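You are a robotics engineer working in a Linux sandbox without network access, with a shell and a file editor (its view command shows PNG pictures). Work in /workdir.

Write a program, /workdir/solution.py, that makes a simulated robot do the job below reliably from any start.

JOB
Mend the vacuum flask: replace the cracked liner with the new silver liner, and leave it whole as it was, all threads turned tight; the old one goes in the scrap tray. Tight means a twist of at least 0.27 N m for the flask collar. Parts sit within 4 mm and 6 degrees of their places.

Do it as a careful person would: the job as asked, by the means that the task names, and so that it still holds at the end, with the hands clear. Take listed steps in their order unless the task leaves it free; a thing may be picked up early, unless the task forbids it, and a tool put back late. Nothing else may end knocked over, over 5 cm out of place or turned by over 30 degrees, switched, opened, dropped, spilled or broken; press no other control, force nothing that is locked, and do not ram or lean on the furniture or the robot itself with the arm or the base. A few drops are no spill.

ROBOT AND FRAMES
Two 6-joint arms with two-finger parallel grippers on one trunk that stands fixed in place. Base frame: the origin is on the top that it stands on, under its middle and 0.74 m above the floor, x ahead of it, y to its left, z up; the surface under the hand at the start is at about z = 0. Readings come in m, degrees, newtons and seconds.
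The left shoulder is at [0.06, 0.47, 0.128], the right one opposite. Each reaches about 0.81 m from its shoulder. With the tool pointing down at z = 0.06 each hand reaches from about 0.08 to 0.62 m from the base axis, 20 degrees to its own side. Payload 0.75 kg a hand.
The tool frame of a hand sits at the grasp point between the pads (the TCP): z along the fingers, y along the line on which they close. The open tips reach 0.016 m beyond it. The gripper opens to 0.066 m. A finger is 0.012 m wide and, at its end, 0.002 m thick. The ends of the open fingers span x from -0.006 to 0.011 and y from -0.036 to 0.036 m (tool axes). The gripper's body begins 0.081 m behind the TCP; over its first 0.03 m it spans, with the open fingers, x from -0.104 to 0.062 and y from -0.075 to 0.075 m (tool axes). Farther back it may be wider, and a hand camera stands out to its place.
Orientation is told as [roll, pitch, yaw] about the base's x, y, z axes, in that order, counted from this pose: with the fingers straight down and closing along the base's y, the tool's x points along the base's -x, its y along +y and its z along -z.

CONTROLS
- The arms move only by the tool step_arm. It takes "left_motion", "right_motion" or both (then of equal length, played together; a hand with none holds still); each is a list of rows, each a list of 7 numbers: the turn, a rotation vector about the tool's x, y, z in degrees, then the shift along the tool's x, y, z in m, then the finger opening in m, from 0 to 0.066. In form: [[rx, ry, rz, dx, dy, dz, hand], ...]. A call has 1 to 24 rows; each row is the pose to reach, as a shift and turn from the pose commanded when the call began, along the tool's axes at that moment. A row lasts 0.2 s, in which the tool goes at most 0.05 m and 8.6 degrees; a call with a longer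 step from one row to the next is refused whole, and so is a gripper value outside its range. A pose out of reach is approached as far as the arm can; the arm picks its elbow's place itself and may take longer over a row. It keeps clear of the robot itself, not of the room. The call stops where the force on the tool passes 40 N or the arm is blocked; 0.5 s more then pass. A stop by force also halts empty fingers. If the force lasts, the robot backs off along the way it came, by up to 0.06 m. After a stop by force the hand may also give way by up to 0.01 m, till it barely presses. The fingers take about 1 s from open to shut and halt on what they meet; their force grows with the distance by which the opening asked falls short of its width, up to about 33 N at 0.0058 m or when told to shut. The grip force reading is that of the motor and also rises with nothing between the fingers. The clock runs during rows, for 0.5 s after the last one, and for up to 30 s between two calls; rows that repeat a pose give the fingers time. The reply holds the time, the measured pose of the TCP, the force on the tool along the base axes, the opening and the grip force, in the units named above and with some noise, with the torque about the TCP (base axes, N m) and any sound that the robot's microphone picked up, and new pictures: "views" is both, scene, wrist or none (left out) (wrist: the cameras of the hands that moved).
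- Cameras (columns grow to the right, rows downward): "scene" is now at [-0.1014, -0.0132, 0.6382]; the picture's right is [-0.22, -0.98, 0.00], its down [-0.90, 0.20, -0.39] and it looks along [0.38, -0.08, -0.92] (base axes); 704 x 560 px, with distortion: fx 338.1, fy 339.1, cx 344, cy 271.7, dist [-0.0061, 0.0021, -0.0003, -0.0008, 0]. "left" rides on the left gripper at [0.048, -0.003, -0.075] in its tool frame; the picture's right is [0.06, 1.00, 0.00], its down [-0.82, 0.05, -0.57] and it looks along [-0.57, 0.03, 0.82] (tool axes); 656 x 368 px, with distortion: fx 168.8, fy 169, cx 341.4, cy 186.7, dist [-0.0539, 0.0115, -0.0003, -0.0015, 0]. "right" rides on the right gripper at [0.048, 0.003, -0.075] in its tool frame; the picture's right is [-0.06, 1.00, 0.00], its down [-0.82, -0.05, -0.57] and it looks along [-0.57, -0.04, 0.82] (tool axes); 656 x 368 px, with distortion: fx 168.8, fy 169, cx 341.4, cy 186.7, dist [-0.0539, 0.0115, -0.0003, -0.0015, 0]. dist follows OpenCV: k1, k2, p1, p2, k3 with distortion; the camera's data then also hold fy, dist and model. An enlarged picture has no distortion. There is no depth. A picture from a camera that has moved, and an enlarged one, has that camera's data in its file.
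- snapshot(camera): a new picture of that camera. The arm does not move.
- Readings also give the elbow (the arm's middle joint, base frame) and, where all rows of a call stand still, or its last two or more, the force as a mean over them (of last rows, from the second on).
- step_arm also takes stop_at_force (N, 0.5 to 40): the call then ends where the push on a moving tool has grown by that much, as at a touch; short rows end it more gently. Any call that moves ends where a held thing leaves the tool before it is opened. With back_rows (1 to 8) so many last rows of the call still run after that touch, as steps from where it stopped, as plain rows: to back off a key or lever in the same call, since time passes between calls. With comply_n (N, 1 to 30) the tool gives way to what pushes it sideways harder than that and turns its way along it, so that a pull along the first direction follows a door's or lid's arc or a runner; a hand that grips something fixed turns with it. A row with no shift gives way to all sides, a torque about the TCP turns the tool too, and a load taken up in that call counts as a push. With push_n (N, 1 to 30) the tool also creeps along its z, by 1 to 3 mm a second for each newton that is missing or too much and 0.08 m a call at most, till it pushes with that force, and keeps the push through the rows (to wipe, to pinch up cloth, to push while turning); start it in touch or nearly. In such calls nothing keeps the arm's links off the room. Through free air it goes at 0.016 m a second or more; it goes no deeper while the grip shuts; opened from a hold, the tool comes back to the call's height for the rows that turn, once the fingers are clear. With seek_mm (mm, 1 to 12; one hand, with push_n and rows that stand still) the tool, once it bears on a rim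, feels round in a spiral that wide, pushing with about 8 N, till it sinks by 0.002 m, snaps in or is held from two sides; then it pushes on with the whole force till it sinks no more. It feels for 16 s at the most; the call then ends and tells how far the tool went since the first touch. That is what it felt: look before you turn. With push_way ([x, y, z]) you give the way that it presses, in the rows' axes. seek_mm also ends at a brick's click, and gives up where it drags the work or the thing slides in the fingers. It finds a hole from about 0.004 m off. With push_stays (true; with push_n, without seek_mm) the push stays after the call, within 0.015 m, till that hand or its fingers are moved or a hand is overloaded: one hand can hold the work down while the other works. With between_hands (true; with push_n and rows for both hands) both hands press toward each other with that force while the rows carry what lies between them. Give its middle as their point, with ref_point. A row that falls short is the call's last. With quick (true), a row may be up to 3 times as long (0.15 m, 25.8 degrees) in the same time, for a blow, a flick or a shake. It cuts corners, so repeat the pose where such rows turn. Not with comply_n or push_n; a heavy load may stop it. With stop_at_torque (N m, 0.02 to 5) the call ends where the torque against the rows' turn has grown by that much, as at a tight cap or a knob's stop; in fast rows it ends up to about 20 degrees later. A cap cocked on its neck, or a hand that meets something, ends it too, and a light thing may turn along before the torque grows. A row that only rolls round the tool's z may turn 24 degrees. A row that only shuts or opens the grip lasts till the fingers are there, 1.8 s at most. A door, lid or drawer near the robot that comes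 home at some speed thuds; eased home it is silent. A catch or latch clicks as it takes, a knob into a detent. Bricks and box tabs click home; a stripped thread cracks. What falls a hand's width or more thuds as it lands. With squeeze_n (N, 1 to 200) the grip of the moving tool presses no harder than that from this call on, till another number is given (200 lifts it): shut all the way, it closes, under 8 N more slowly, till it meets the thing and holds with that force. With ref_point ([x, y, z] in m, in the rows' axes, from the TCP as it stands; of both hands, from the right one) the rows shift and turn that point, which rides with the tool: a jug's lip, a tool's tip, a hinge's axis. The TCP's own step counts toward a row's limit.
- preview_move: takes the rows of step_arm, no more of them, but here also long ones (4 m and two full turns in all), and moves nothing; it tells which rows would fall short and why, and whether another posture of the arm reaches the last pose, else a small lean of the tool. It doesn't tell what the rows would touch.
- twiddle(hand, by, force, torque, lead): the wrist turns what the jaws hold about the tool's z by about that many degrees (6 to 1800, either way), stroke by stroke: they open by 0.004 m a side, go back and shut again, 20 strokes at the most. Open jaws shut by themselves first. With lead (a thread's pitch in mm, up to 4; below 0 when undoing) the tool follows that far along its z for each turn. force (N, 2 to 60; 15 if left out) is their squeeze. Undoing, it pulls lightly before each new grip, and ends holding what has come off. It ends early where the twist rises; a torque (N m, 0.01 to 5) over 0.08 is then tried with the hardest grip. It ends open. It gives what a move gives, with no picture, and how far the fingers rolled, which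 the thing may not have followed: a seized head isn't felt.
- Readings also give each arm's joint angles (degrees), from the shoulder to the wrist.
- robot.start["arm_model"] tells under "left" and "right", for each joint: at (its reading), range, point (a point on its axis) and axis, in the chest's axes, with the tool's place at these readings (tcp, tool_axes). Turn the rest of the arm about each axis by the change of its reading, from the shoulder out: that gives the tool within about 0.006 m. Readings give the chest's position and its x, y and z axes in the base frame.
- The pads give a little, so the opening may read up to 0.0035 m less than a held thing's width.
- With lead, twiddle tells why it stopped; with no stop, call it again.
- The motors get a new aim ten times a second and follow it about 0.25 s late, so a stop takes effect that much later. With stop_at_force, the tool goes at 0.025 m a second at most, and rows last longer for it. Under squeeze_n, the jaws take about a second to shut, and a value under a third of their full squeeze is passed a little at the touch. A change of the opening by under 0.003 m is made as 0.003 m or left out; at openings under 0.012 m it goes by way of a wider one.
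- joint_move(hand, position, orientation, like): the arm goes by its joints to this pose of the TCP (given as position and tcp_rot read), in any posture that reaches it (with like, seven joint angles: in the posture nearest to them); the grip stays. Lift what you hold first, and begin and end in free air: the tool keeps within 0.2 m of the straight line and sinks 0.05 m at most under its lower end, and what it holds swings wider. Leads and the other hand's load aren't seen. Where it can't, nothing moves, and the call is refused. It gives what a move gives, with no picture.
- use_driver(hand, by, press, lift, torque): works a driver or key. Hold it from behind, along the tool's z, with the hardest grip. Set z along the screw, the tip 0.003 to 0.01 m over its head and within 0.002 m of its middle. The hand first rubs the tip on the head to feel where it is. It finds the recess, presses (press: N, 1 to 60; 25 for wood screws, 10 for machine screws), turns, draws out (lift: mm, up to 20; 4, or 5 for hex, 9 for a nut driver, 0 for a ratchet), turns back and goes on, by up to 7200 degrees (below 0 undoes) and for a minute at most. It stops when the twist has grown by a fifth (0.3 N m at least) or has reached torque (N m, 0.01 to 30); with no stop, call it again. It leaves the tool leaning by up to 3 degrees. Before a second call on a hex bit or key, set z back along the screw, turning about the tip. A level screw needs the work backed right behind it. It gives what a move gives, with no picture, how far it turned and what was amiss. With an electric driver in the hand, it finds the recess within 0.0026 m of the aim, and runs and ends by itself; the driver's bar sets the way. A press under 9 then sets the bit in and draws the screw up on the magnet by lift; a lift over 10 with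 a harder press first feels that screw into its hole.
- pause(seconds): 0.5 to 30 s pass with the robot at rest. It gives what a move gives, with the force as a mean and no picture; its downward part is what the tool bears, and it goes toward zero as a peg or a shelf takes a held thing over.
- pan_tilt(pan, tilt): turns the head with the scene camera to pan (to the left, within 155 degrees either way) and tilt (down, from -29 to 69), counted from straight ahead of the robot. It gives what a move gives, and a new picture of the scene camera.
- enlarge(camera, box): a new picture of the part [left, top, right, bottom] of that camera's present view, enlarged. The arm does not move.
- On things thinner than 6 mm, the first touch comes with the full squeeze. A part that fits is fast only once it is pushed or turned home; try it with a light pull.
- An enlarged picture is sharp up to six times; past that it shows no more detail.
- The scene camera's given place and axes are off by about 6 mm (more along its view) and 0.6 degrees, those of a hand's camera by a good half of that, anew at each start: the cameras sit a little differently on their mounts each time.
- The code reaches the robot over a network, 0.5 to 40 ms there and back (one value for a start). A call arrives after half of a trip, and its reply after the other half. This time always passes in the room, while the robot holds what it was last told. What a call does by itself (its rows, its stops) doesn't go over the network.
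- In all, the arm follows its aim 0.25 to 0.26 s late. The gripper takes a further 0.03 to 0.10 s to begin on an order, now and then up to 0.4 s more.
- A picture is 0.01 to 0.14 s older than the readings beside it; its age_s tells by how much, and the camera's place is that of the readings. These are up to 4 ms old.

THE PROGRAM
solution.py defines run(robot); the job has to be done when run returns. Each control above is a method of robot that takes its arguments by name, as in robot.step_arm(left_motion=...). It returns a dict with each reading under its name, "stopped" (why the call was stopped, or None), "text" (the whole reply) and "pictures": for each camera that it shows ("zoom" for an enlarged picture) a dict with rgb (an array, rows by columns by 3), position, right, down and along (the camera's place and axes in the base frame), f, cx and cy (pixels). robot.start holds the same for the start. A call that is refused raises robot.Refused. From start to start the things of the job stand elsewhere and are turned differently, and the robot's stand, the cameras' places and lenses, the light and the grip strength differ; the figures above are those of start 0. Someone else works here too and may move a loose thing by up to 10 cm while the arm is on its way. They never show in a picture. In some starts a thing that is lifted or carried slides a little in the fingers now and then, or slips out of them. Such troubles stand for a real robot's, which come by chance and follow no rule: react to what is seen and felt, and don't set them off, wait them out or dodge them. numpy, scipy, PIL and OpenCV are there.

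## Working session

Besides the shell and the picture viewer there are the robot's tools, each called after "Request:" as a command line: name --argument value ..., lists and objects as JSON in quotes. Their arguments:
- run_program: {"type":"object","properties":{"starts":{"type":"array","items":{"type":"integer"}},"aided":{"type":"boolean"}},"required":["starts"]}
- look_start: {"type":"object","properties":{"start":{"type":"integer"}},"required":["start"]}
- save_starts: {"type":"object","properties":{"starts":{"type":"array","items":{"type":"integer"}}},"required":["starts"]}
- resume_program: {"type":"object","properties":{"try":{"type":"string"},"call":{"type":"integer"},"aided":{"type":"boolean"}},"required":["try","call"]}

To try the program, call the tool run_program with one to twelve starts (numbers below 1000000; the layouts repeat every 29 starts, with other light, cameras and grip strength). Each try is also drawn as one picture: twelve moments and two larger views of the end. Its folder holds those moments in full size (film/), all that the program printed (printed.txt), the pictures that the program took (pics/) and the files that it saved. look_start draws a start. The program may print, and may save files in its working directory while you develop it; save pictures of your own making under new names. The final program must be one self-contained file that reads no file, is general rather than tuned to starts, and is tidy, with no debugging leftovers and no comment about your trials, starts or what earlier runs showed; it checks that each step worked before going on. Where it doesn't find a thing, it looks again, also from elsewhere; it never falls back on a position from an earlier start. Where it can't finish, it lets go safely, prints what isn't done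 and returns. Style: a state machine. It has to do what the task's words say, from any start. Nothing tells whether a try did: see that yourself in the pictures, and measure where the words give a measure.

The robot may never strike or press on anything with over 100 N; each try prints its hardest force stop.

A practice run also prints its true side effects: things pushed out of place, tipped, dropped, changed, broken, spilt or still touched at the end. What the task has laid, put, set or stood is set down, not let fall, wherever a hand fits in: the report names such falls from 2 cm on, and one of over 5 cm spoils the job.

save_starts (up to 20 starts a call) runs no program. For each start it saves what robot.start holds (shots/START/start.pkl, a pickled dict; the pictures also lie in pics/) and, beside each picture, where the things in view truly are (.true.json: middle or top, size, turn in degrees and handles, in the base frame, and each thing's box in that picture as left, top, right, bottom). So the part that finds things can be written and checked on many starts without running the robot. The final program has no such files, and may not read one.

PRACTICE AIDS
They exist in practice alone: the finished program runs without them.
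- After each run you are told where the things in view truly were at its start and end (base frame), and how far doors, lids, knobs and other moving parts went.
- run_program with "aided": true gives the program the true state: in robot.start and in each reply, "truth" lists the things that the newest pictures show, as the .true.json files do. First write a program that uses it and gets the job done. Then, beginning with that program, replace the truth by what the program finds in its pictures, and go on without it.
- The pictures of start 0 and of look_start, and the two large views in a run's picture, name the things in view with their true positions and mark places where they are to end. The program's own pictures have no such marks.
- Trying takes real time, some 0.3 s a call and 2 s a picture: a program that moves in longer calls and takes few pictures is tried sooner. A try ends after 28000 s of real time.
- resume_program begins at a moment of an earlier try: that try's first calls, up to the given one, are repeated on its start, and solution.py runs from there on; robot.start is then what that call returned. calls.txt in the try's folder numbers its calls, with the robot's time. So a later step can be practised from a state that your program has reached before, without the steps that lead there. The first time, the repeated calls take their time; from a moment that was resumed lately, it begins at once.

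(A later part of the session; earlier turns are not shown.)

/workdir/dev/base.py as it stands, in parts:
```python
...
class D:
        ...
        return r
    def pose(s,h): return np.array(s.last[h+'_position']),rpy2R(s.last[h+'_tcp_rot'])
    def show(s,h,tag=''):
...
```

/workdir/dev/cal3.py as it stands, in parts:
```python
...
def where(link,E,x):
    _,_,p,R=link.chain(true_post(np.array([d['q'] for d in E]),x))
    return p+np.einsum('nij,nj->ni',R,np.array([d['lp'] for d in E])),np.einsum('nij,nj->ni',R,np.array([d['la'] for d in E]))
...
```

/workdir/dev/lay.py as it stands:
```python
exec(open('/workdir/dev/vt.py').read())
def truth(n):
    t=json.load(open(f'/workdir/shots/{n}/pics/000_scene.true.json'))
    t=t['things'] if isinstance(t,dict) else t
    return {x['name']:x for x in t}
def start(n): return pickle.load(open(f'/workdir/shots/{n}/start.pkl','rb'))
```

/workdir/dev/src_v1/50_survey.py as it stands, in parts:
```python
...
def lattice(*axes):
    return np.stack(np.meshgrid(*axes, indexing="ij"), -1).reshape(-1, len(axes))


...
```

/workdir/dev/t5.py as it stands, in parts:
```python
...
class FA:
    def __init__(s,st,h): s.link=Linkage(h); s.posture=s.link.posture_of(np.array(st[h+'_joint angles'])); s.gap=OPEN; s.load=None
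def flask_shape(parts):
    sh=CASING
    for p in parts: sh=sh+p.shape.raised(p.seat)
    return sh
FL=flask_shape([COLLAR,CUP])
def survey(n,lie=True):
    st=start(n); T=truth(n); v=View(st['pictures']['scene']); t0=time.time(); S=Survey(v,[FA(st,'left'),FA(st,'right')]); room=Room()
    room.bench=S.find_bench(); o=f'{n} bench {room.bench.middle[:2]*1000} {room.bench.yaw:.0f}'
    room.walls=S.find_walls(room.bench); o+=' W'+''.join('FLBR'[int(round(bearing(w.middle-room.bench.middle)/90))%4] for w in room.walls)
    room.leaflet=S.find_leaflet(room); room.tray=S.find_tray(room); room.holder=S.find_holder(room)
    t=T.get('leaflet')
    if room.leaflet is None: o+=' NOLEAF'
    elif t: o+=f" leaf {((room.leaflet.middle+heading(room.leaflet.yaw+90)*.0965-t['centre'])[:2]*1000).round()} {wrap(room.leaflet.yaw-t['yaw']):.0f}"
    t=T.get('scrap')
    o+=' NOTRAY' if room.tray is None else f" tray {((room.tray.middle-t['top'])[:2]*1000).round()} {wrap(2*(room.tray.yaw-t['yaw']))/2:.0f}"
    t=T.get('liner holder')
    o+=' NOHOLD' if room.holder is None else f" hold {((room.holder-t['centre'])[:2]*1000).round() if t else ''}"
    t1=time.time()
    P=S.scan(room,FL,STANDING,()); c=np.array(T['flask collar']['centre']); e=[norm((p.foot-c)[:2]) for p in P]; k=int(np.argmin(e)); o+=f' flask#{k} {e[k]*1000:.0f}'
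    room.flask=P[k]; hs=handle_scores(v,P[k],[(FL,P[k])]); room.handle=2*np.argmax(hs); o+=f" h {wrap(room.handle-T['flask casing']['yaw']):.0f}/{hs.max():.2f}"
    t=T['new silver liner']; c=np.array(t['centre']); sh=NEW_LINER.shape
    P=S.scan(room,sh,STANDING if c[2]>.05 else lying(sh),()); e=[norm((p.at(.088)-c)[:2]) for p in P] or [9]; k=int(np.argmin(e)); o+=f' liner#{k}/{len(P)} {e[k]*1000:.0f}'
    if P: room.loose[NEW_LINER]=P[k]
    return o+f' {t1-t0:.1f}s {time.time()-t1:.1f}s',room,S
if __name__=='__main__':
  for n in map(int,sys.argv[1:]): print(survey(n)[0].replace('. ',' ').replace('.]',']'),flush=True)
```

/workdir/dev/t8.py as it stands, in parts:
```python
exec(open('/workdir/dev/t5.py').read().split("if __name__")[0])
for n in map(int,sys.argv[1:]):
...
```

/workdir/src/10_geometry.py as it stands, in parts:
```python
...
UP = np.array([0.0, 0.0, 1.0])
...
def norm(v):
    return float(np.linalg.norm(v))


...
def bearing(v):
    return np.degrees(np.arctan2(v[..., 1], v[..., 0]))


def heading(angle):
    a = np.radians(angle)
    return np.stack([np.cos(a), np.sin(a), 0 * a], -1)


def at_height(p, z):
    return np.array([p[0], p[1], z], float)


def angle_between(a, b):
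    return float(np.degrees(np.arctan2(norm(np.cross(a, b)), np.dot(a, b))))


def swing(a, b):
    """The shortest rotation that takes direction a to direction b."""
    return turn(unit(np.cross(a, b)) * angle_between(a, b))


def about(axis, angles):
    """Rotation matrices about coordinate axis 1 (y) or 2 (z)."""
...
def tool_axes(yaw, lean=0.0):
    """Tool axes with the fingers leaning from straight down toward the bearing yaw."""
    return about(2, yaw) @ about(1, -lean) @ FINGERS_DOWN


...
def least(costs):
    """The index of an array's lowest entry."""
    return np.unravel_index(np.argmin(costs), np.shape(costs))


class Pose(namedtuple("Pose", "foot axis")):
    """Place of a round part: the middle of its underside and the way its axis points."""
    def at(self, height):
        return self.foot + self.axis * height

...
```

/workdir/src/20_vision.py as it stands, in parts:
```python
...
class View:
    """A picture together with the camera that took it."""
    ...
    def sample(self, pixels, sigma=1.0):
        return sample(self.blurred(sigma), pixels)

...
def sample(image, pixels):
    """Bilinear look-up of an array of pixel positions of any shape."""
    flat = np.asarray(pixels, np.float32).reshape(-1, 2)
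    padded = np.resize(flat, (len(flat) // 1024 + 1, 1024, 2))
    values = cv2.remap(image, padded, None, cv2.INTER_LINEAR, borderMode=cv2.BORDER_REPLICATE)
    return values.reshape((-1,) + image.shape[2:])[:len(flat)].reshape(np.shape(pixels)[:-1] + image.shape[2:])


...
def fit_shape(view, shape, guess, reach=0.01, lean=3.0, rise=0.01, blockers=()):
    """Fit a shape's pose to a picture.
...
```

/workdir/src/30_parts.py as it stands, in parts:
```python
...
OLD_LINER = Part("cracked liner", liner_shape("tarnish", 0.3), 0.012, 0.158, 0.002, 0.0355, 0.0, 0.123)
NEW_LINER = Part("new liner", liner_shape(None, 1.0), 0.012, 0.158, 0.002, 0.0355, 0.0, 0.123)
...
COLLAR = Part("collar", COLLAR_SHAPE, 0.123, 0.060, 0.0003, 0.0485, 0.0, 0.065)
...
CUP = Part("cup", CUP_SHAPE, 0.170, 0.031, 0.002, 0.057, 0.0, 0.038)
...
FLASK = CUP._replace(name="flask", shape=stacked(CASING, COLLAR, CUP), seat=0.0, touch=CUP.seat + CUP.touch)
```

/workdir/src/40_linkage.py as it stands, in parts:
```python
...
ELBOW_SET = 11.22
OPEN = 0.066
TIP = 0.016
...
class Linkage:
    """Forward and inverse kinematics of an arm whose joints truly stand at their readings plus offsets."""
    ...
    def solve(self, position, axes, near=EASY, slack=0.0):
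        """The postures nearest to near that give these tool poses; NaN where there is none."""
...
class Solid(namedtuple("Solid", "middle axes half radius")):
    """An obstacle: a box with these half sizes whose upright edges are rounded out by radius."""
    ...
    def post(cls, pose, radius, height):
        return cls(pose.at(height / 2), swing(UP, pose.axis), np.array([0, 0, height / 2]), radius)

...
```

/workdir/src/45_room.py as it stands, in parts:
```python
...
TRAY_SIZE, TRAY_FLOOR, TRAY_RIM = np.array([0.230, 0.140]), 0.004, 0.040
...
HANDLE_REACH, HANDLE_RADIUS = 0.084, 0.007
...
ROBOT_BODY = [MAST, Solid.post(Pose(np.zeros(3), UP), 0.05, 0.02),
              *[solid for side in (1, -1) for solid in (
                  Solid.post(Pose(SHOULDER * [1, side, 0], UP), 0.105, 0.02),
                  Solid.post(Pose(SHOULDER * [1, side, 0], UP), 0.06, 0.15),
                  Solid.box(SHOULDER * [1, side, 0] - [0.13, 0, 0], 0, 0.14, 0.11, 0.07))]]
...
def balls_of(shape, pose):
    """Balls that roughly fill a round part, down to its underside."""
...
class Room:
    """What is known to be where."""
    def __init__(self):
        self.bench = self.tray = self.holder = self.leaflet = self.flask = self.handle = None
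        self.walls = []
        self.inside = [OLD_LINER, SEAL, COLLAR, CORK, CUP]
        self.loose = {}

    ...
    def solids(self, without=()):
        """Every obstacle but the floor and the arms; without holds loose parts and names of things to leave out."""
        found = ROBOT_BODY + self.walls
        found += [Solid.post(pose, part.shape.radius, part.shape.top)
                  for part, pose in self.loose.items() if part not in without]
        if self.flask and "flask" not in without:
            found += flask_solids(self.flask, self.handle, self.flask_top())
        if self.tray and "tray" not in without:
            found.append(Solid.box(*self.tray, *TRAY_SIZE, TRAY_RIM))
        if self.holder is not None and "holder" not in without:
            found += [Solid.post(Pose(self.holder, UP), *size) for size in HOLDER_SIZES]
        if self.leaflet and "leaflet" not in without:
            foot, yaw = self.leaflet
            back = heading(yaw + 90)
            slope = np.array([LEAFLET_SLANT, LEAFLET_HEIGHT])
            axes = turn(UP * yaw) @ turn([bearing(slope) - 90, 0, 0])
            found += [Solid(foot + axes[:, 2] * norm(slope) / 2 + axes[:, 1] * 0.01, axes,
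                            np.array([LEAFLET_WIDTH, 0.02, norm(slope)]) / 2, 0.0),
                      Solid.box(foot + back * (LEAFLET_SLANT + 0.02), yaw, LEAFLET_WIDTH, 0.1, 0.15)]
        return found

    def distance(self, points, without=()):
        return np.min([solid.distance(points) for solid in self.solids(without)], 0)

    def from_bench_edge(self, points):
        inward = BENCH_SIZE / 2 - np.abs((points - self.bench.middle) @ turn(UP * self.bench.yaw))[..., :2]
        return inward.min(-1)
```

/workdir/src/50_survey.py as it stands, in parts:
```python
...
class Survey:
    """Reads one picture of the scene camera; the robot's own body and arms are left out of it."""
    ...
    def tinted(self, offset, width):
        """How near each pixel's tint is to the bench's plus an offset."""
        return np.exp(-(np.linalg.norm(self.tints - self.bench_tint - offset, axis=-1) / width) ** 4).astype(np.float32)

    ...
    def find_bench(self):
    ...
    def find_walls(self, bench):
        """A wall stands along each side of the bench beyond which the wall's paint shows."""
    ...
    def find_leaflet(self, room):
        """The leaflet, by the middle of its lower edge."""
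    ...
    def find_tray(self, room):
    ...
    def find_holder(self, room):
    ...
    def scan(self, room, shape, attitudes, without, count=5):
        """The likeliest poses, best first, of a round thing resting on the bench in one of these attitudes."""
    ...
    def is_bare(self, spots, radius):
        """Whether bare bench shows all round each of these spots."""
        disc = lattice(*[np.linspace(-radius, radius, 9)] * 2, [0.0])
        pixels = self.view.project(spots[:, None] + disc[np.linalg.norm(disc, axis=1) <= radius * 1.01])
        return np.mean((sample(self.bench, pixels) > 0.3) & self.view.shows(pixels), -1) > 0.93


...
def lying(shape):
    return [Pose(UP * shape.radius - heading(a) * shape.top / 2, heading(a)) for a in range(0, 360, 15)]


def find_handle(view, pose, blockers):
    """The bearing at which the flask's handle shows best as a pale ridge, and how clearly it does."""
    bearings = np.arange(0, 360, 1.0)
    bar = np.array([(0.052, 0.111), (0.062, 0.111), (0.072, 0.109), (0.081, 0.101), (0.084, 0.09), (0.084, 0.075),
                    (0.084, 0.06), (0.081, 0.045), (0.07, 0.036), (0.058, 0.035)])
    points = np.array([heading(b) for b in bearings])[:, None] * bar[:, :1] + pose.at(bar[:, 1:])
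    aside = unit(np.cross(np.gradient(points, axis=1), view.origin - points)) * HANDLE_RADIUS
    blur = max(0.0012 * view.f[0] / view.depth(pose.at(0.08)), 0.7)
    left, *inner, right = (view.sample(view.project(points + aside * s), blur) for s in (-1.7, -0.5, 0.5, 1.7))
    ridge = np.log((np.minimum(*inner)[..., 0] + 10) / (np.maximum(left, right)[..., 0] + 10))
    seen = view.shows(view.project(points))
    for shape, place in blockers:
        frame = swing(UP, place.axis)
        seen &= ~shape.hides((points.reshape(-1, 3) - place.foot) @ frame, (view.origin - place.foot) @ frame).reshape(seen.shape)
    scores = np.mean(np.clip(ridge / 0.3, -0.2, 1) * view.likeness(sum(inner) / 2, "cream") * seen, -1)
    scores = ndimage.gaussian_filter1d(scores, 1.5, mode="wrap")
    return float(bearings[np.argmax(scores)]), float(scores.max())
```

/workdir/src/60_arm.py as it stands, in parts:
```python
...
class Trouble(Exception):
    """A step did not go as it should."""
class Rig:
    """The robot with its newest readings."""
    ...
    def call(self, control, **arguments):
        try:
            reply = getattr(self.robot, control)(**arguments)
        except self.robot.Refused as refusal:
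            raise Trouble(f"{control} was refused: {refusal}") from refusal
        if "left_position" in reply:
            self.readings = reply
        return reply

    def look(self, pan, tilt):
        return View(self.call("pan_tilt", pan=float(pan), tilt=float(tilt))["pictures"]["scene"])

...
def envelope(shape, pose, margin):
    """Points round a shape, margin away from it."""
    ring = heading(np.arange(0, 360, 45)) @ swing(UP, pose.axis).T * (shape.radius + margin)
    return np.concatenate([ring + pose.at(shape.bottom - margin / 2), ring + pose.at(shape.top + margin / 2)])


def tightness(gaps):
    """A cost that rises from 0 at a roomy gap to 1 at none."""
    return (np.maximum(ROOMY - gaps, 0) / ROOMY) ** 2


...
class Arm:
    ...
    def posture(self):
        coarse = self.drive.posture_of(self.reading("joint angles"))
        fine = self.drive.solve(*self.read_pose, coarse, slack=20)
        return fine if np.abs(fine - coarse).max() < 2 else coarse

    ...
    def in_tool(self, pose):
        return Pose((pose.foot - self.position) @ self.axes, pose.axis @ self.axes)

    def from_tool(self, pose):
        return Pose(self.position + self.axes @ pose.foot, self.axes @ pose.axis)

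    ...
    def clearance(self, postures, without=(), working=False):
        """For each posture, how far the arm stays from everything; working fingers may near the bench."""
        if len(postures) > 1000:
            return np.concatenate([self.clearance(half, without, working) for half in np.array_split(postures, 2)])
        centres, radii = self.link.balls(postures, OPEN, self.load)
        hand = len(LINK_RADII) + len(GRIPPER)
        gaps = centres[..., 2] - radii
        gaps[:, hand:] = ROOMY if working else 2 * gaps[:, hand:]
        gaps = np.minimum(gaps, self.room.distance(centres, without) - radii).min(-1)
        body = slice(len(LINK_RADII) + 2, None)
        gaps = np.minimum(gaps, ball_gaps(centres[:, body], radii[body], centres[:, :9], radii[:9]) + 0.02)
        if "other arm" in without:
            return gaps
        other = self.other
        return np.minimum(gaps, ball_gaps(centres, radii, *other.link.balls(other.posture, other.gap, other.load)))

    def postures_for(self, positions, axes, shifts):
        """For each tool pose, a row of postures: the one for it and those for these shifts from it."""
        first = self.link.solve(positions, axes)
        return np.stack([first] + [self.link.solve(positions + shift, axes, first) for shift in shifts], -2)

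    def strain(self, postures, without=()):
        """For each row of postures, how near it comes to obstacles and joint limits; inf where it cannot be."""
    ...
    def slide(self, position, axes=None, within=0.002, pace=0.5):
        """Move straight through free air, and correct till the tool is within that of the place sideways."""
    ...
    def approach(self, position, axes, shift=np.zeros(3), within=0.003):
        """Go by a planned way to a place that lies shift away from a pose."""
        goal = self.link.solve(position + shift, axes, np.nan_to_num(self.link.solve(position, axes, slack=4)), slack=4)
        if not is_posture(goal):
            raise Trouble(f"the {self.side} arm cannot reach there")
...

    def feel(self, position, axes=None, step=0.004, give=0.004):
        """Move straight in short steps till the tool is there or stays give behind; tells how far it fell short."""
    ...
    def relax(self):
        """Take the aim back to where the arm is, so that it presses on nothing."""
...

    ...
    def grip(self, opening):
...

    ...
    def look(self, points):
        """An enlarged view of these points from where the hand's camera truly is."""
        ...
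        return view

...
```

```bash
cd /workdir && cat > src/65_hand.py <<'E'


# --------------------------------------------------------------------------------------
# Handling the parts
# --------------------------------------------------------------------------------------

PAD = 0.008
YAWS = np.arange(0.0, 360.0, 15.0)
LEANS = np.arange(0.0, 91.0, 15.0)[:, None]
SEEN = 0.5


def hand_on(part, pose, yaw, lean):
    """Tool position and axes with the pads on a part; yaw and lean count as if it stood upright."""
    axes = swing(UP, pose.axis) @ tool_axes(yaw, lean)
    return pose.at(part.touch) - axes @ [part.aside, 0, PAD], axes


def stand_off(part, axis, axes, margin):
    """The shift back along the tool that takes the fingertips from a part to margin clear of it."""
    cosine = np.clip(-axes[..., 2] @ axis, 0, 1)
    beyond = (part.shape.top - part.touch) * cosine + part.shape.radius * np.sqrt(1 - cosine ** 2)
    return -axes[..., 2] * (beyond + TIP - PAD + margin)[..., None]


def hand_on_handle(foot, handle, lean):
    return foot + heading(handle) * (HANDLE_REACH - 0.006) + UP * 0.085, tool_axes(handle + 180, lean)


def realigned(pose, height, axis):
    """A pose turned to another axis about its point at this height."""
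    return Pose(pose.at(height) - axis * height, axis)


class Hand(Arm):
    """An arm that takes round parts and puts them in place; hold is the held part's pose in tool axes."""

    def __init__(self, rig, side, room):
        super().__init__(rig, side, room)
        self.part = self.hold = None

    def costs(self, positions, axes, shifts, without):
        postures = self.postures_for(positions, axes, shifts)
        detour = np.nan_to_num(np.abs(postures[..., 0, 3:] - self.posture[3:]).sum(-1))
        return self.strain(postures, without) + 0.0003 * detour

    def grasp_costs(self, part, pose, yaws, leans, rise, without):
        """How hard it is to take a part with each of these holds and raise it, or to put it there."""
        positions, axes = hand_on(part, pose, yaws, leans)
        positions = np.where(np.abs(axes[..., 2, 1:2]) < 0.15, positions, np.nan)
        return self.costs(positions, axes, [stand_off(part, pose.axis, axes, 0.025), UP * rise], without) + leans / 150

    def rest(self):
        position = np.array([0.28, -0.42 * self.link.mirror, 0.34])
        if norm(position - self.position) > 0.03 or angle_between(self.axes[:, 2], -UP) > 10:
            self.approach(position, tool_axes(0.0), within=0.015)

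    def withdraw(self, distance):
        self.slide(self.position - self.axes[:, 2] * distance, within=0.004, pace=0.3)

    def reach_for(self, part, pose, yaw, lean, locate):
        """Bring the open fingers round a part, aiming by what locate(hand, reach) sees; gives its pose."""
        position, axes = hand_on(part, pose, yaw, lean)
        self.approach(position, axes, stand_off(part, pose.axis, axes, 0.03))
        for reach in (0.025, 0.008, 0.008, 0.008):
            before, pose = pose, locate(self, reach)
            position, axes = hand_on(part, pose, yaw, lean)
            self.slide(position + stand_off(part, pose.axis, axes, 0.008), axes, within=0.001)
            if reach < 0.01 and norm(pose.at(part.touch) - before.at(part.touch)) < 0.003:
                break
        else:
            raise Trouble(f"the {part.name} does not keep still")
        if self.feel(position, axes, step=0.007) > 0.005:
            raise Trouble(f"the fingers met something on their way round the {part.name}")
        return pose

    def close_on(self, part, pose):
        if abs(self.grip(part.close) - part.width) > 0.004:
            self.grip(OPEN)
            raise Trouble(f"the fingers did not close on the {part.name}")
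        self.take(part, pose)

    def take(self, part, pose):
        self.part, self.hold = part, self.in_tool(pose)
        self.load = balls_of(part.shape, self.hold)

    def let_go(self):
        self.relax()
        self.grip(OPEN)
        self.part = self.hold = self.load = None

    def check_hold(self, lean=4.0):
        """Look how the part sits in the fingers."""
        part, guess = self.part, self.from_tool(self.hold)
        if abs(self.gap - part.width) > 0.004:
            raise Trouble(f"the {part.name} has left the fingers")
        fit = fit_shape(self.look(envelope(part.shape, guess, 0.012)), part.shape, guess, 0.005, lean, 0.006)
        if fit.support < SEEN:
            raise Trouble(f"the {part.name} does not show in the fingers")
        self.hold = self.in_tool(fit.pose)

    def poses_to_put(self, target, turns):
        """Tool poses that bring the held part to target, turned about its axis by these angles."""
        axes = swing(UP, target.axis) @ about(2, turns) @ swing(self.axes @ self.hold.axis, UP) @ self.axes
        return target.foot - axes @ self.hold.foot, axes

    def put(self, target, depth, turns=YAWS, without=()):
        """Lower the held part by depth into its place, and tell how far it stays short of that."""
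        positions, axes = self.poses_to_put(target, np.asarray(turns, float))
        above = target.axis * (depth + 0.02)
        costs = self.costs(positions, axes, [above, stand_off(self.part, target.axis, axes, 0.015)], without)
        if not np.isfinite(costs.min()):
            raise Trouble(f"the {self.side} arm cannot put the {self.part.name} there")
        self.approach(positions[least(costs)], axes[least(costs)], above)
        self.check_hold()
        position, axes = self.poses_to_put(target, 0.0)
        self.slide(position + target.axis * (depth + 0.005), axes, within=0.0007)
        if depth > 0.04 and self.feel(position + target.axis * (depth - 0.02), axes) < 0.004:
            self.feel(position + target.axis * 0.01, axes, step=0.008, give=0.006)
        if np.dot(self.position - position, target.axis) < (0.02 if depth > 0.04 else np.inf):
            self.feel(position - target.axis * 0.002, axes)
        return float(np.dot(self.position - position, target.axis))

    def leave(self):
        """Let the part go and draw the fingers off it; gives the pose in which it was left."""
        part, pose = self.part, self.from_tool(self.hold)
        self.let_go()
        shift = stand_off(part, pose.axis, self.axes, 0.012)
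        self.feel(self.position + shift, step=0.008, give=0.01)
        return pose
E
cat > src/70_plan.py <<'E'


# --------------------------------------------------------------------------------------
# Laying out the work
# --------------------------------------------------------------------------------------

# Where the flask stands while it is worked on, the bearing of its handle there, and how far from the
# middle of the tray, along its length, the cracked liner is to stand.
Station = namedtuple("Station", "foot handle scrap")
HANDLE_LEANS = np.array([50.0, 60.0, 70.0])


def bench_spots(room, radius, without):
    """Spots on the bench that have room for a thing of this radius, and how tight each is."""
    spots = lattice(*[np.arange(-0.66, 0.67, 0.02)] * 2, [0.0])
    spots = spots[room.from_bench_edge(spots) > radius + 0.025]
    gaps = room.distance(spots + UP * 0.015, without) - radius
    return spots[gaps > 0.015], tightness(gaps[gaps > 0.015] - 0.015)


def scrap_spot(room, offset):
    return Pose(room.tray.middle + heading(room.tray.yaw) * offset + UP * TRAY_FLOOR, UP)


def in_the_way(spots, flask, foot, handle):
    """How much things at these spots hinder the flask on its way to foot, and the arm that holds it there."""
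    lane = np.concatenate([np.linspace(flask, foot, 8), np.linspace(foot, foot + heading(handle) * 0.35, 12)])
    return np.minimum(tightness(np.linalg.norm(spots[..., None, :2] - lane[:, :2], axis=-1).min(-1) - 0.115), 4)


def handle_costs(hand, feet, handles, without):
    """For each of the leans, how hard it is to take the handle of a flask that stands like this."""
    positions, axes = hand_on_handle(feet[..., None, :], handles[..., None], HANDLE_LEANS)
    return hand.strain(hand.postures_for(positions, axes, [-0.06 * axes[..., 2]]), without)


def plan_station(room, worker, steadier):
    """The station at which both arms work most freely."""
    without = ["flask", "other arm", NEW_LINER]
    feet, costs = bench_spots(room, 0.05, without)
    postures = worker.postures_for(feet + UP * 0.175, tool_axes(bearing(feet - worker.link.shoulder)), [UP * 0.16])
    rolled = np.repeat(postures[:, :1], 5, 1)
    rolled[..., 5] = [-144, -72, 0, 72, 144]
    costs += worker.strain(np.concatenate([postures, rolled], 1), without) + np.linalg.norm(feet - room.flask.foot, axis=1)
    costs += np.where(np.linalg.norm(feet - steadier.link.shoulder, axis=1) < 0.68, 0, np.inf)
    feet, costs = feet[np.argsort(costs)[:80]], np.sort(costs)[:80]
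    toward = bearing(steadier.link.shoulder - feet)
    costs += steadier.grasp_costs(OLD_LINER, Pose(feet[:, None, None] + UP * OLD_LINER.seat, UP),
                                  toward[:, None, None] + [165, 180, 195], LEANS[:5], OLD_LINER.depth + 0.025,
                                  without).min((1, 2))
    handles = toward[:, None] + np.arange(-40, 41, 10)
    liner = room.loose[NEW_LINER].foot
    costs = costs[:, None] + [[0.2 * min(in_the_way(liner, room.flask.foot, foot, handle), 1) for handle in row]
                              for foot, row in zip(feet, handles)]
    plans = []
    for offset in (-0.05, 0.05):
        scrap = Solid.post(scrap_spot(room, offset), OLD_LINER.shape.radius + 0.01, OLD_LINER.shape.top)
        room.planned = [scrap]
        total = costs + handle_costs(steadier, feet[:, None], handles, without).min(-1)
        total += 2 * tightness(scrap.distance(feet + UP * 0.1) - 0.09)[:, None]
        plans.append((total.min(), Station(feet[least(total)[0]], handles[least(total)], offset)))
    room.planned = []
    cost, station = min(plans, key=lambda plan: plan[0])
    if not np.isfinite(cost):
        raise Trouble("there is no place where both arms can work on the flask")
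    return station


def plan_carry(hands, part, pose, spots, unfit, turn, without):
    """The easiest hand, yaw, lean and spot for moving a part; a turn of None leaves its heading free."""
    yaws, plans = bearing(pose.axis) + YAWS, []
    for hand in hands:
        taking = hand.grasp_costs(part, pose, yaws, LEANS, 0.04, without)
        setting = hand.grasp_costs(part, Pose(spots[:, None, None], UP), YAWS[::2] if turn is None else yaws + turn,
                                   LEANS, 0.04, without)
        total = taking + (setting.min(-1, keepdims=True) if turn is None else setting) + unfit[:, None, None]
        spot, lean, yaw = least(total)
        plans.append((total.min(), hand, yaws[yaw], LEANS[lean, 0], spots[spot]))
    cost, *plan = min(plans, key=lambda entry: entry[0])
    if not np.isfinite(cost):
        raise Trouble(f"neither arm can move the {part.name}")
    return plan


def plan_views(hand, flask, count):
    """Tool poses, as unlike as can be, from which the hand's camera shows the flask."""
    yaws, leans = lattice(YAWS, [0.0, 20.0, 40.0, 60.0]).T
    axes = tool_axes(yaws, leans)
    positions = flask.foot + UP * (FLASK.shape.top - leans[:, None] / 1000) - axes[..., 2] * 0.09
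    postures = hand.postures_for(positions, axes, [])
    costs = hand.strain(postures)
    if not np.isfinite(costs.min()):
        raise Trouble(f"the {hand.side} arm cannot get a view of the flask")
    wrists = np.nan_to_num(postures[:, 0, 3:]) * [1, 2, 0.6]
    chosen = [np.argmin(costs + leans / 100 + np.linalg.norm(wrists - wrists.mean(0), axis=1) / 500)]
    while len(chosen) < count:
        apart = np.linalg.norm(wrists[:, None] - wrists[chosen], axis=-1).min(1)
        chosen.append(np.argmin(3 * costs - np.minimum(apart, 90) / 100 + 0.001 * np.linalg.norm(wrists - wrists[chosen[-1]], axis=1)))
    return list(zip(positions[chosen], axes[chosen]))
E
python3 - <<'E'
def sub(p,a,b,n=1):
    s=open(p).read(); assert a in s,(p,a); open(p,'w').write(s.replace(a,b))
r='/workdir/src/45_room.py'
sub(r,"        self.walls = []\n","        self.walls, self.planned = [], []\n")
sub(r,"found = ROBOT_BODY + self.walls","found = ROBOT_BODY + self.walls + self.planned")
s='/workdir/src/50_survey.py'
sub(s,"np.linalg.norm(disc, axis=1) <= radius * 1.01])\n        return np.mean((sample(self.bench, pixels) > 0.3)","np.linalg.norm(disc, axis=1) <= radius * 1.01])\n        return np.mean((sample(self.tinted((0, 0), 0.12), pixels) > 0.3)")
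sub(s,"np.array([heading(b) for b in bearings])[:, None]","heading(bearings)[:, None]")
sub(s,"np.minimum(*inner)[..., 0] + 10) / (np.maximum(left, right)[..., 0] + 10))","np.minimum(*inner).min(-1) + 10) / (np.maximum(left.min(-1), right.min(-1)) + 10))")
E
cat > dev/t9.py <<'E'
exec(open('/workdir/dev/t5.py').read().split("if __name__")[0].replace("def flask_shape","def _fs").replace("FL=flask_shape([COLLAR,CUP])","FL=FLASK.shape"))
class FR:
    def __init__(s,st): s.start=st
def setup(n):
    st=dict(start(n)); T=truth(n); v=View(st['pictures']['scene']); S=Survey(v,[FA(st,'left'),FA(st,'right')]); room=Room()
    room.bench=S.find_bench(); room.walls=S.find_walls(room.bench); room.leaflet=S.find_leaflet(room); room.tray=S.find_tray(room); room.holder=S.find_holder(room)
    room.flask=Pose(at_height(T['flask collar']['centre'],0),UP); room.handle=T['flask casing']['yaw']
    t=T['new silver liner']; c=np.array(t['centre'])
    if c[2]>.05: room.loose[NEW_LINER]=Pose(at_height(c,0),UP)
    else:
        P=S.scan(room,NEW_LINER.shape,lying(NEW_LINER.shape),()); room.loose[NEW_LINER]=min(P,key=lambda p:norm(p.at(.088)-c))
    for h in ('left','right'):
        L=Linkage(h); p=np.array([.28,-.42*L.mirror,.34]); q=L.solve(p,tool_axes(0.)); m=L.mirror
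        st[h+'_position']=p; st[h+'_tcp_rot']=[0,0,0]; st[h+'_joint angles']=np.insert((q-[0,ELBOW_SET,-ELBOW_SET,0,0,0])*[m,1,1,m,1,m],2,0)
    rig=Rig(FR(st)); L,R=Hand(rig,'left',room),Hand(rig,'right',room); L.other,R.other=R,L
    w,s=(R,L) if room.tray.middle[1]>0 else (L,R)
    return room,w,s,S
if __name__=='__main__':
  for n in map(int,sys.argv[1:]):
    room,w,s,S=setup(n); t0=time.time(); o=f'{n} {w.side[0]} flask {room.flask.foot[:2]*1000} tray {room.tray.middle[:2]*1000}'
    try:
        st=plan_station(room,w,s); t1=time.time(); room.planned=[Solid.post(scrap_spot(room,st.scrap),.032,.176)]
        hc=handle_costs(s,st.foot,np.array(st.handle),["flask","other arm",NEW_LINER]); room.planned=[]
        o+=f' -> {st.foot[:2]*1000} h{st.handle:.0f} hc{hc*10} dW {norm((st.foot-w.link.shoulder)[:2])*1000:.0f} way {in_the_way(room.loose[NEW_LINER].foot,room.flask.foot,st.foot,st.handle):.1f}'
        o+=f" lin {w.grasp_costs(NEW_LINER,room.loose[NEW_LINER],YAWS,LEANS[:1],.06,[NEW_LINER]).min():.2f}"
        h,yaw,lean,_=plan_carry((w,s),FLASK,room.flask,st.foot[None],np.zeros(1),st.handle-room.handle,['flask','other arm',NEW_LINER]); o+=f' carry {h.side[0]} {lean:.0f} {t1-t0:.1f}s'
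        for a in (w,s): V=plan_views(a,room.flask,4); o+=' '+','.join(f'{angle_between(x[:,2],-UP):.0f}' for p,x in V)
    except Trouble as e: o+=f' TROUBLE {e}'
    print(o.replace('. ',' ').replace('.]',']').replace('  ',' '),flush=True)
E
(python3 dev/t9.py $(seq 0 9) > /tmp/a.txt 2>&1 & python3 dev/t9.py $(seq 10 19) > /tmp/b.txt 2>&1; wait); cat /tmp/a.txt /tmp/b.txt
```

```text
0 r flask [ 133 -102] tray [132.5 233.4] -> [ 120 -120] h56 hc[0 0 0] dW 355 way 0.0 lin 0.49 carry r 0 0.4s 0,60,60,40 40,60,40,60
1 r flask [187 -92] tray [ 98.4 213.1] -> [ 120 -140] h56 hc[0 0 0] dW 335 way 3.1 lin 0.01 carry r 0 0.5s 0,60,40,40 40,60,60,60
2 r flask [234 34] tray [ 59.1 191.9] -> [ 60 -140] h50 hc[0 0 0] dW 330 way 0.0 lin inf carry r 15 0.4s 20,60,60,60 20,60,60,60
3 r flask [ 113 -118] tray [201.2 228.1] -> [ 100 -140] h54 hc[0 0 0] dW 332 way 4.0 lin 0.01 carry r 0 0.4s 0,60,40,60 40,60,40,40
4 r flask [215 -67] tray [185 218.4] -> [ 160 -140] h59 hc[0 0 0] dW 345 way 0.0 lin 0.01 carry r 0 0.4s 20,60,60,60 20,60,40,60
5 r flask [250  6] tray [ 84.7 206.6] -> [ 80 -140] h52 hc[0 0 0] dW 331 way 4.0 lin 0.01 carry r 15 0.3s 20,60,60,60 20,60,60,60
6 r flask [219 -80] tray [146.2 206.6] -> [ 160 -120] h60 hc[0 2.7 7.9] dW 364 way 0.0 lin 0.01 carry r 0 0.8s 20,60,60,60 20,60,40,60
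7 r flask [151 -6] tray [179.1 233.4] -> [ 200 -120] h63 hc[0 0 4.4] dW 377 way 0.0 lin 0.01 carry r 0 0.4s 20,60,60,40 20,60,60,60
8 r flask [208 -40] tray [ 83.4 210.9] -> [ 60 -140] h50 hc[0 0 0] dW 330 way 0.0 lin 0.01 carry r 0 0.3s 20,60,60,40 20,60,60,60
9 r flask [197 -98] tray [ 35.9 187.5] -> [ 160 -120] h60 hc[ 0  0 10.1] dW 364 way 0.0 lin 0.01 carry r 0 0.4s 0,60,60,40 40,60,40,60
10 r flask [204 -44] tray [260.9 285.9] -> [120 -80] h56 hc[0 2.2 inf] dW 395 way 0.0 lin 0.10 carry r 0 0.4s 20,60,60,40 20,60,60,60
11 r flask [138 -80] tray [158.1 128.7] -> [ 80 -140] h52 hc[ 0  1.2 10.5] dW 331 way 0.0 lin 0.01 carry r 0 0.4s 0,60,40,40 20,60,40,60
12 l flask [160 56] tray [ 162.2 -153.4] -> [200 120] h-123 hc[ 0  1.4 11.6] dW 377 way 0.0 lin 0.01 carry l 0 0.5s 20,60,40,40 20,60,60,60
13 l flask [163 -3] tray [ 33.8 -211.6] -> [200 120] h-93 hc[0.8 0 0 ] dW 377 way 0.0 lin 0.01 carry l 0 0.4s 20,60,60,40 20,60,60,60
14 l flask [110  5] tray [ 181.2 -223.1] -> [140 140] h-87 hc[0.7 0 4.9] dW 340 way 0.0 lin 0.01 carry l 0 0.7s 20,60,60,60 20,60,60,60
15 r flask [142 -36] tray [157.5 190.3] -> [ 120 -140] h56 hc[0 0 0] dW 335 way 0.0 lin 0.01 carry r 0 0.4s 20,60,60,60 20,60,60,60
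16 r flask [ 96 -100] tray [215 216.6] -> [ 80 -140] h52 hc[0 0 0] dW 331 way 0.0 lin inf carry r 0 0.4s 0,60,60,40 20,60,40,60
17 r flask [129 -28] tray [145.9 208.4] -> [ 100 -140] h64 hc[0 0 0.1] dW 332 way 0.0 lin 0.01 carry r 0 0.4s 20,60,60,60 20,60,60,60
18 r flask [161 60] tray [220.6 250.3] -> [ 80 -140] h52 hc[0 0 0] dW 331 way 4.0 lin 0.01 carry r 15 0.5s 20,60,60,40 20,60,60,60
19 r flask [168 -7] tray [ 59.7 190.3] -> [ 160 -140] h59 hc[0 0 0] dW 345 way 0.1 lin 0.01 carry r 0 0.4s 20,60,60,60 20,60,60,60
```

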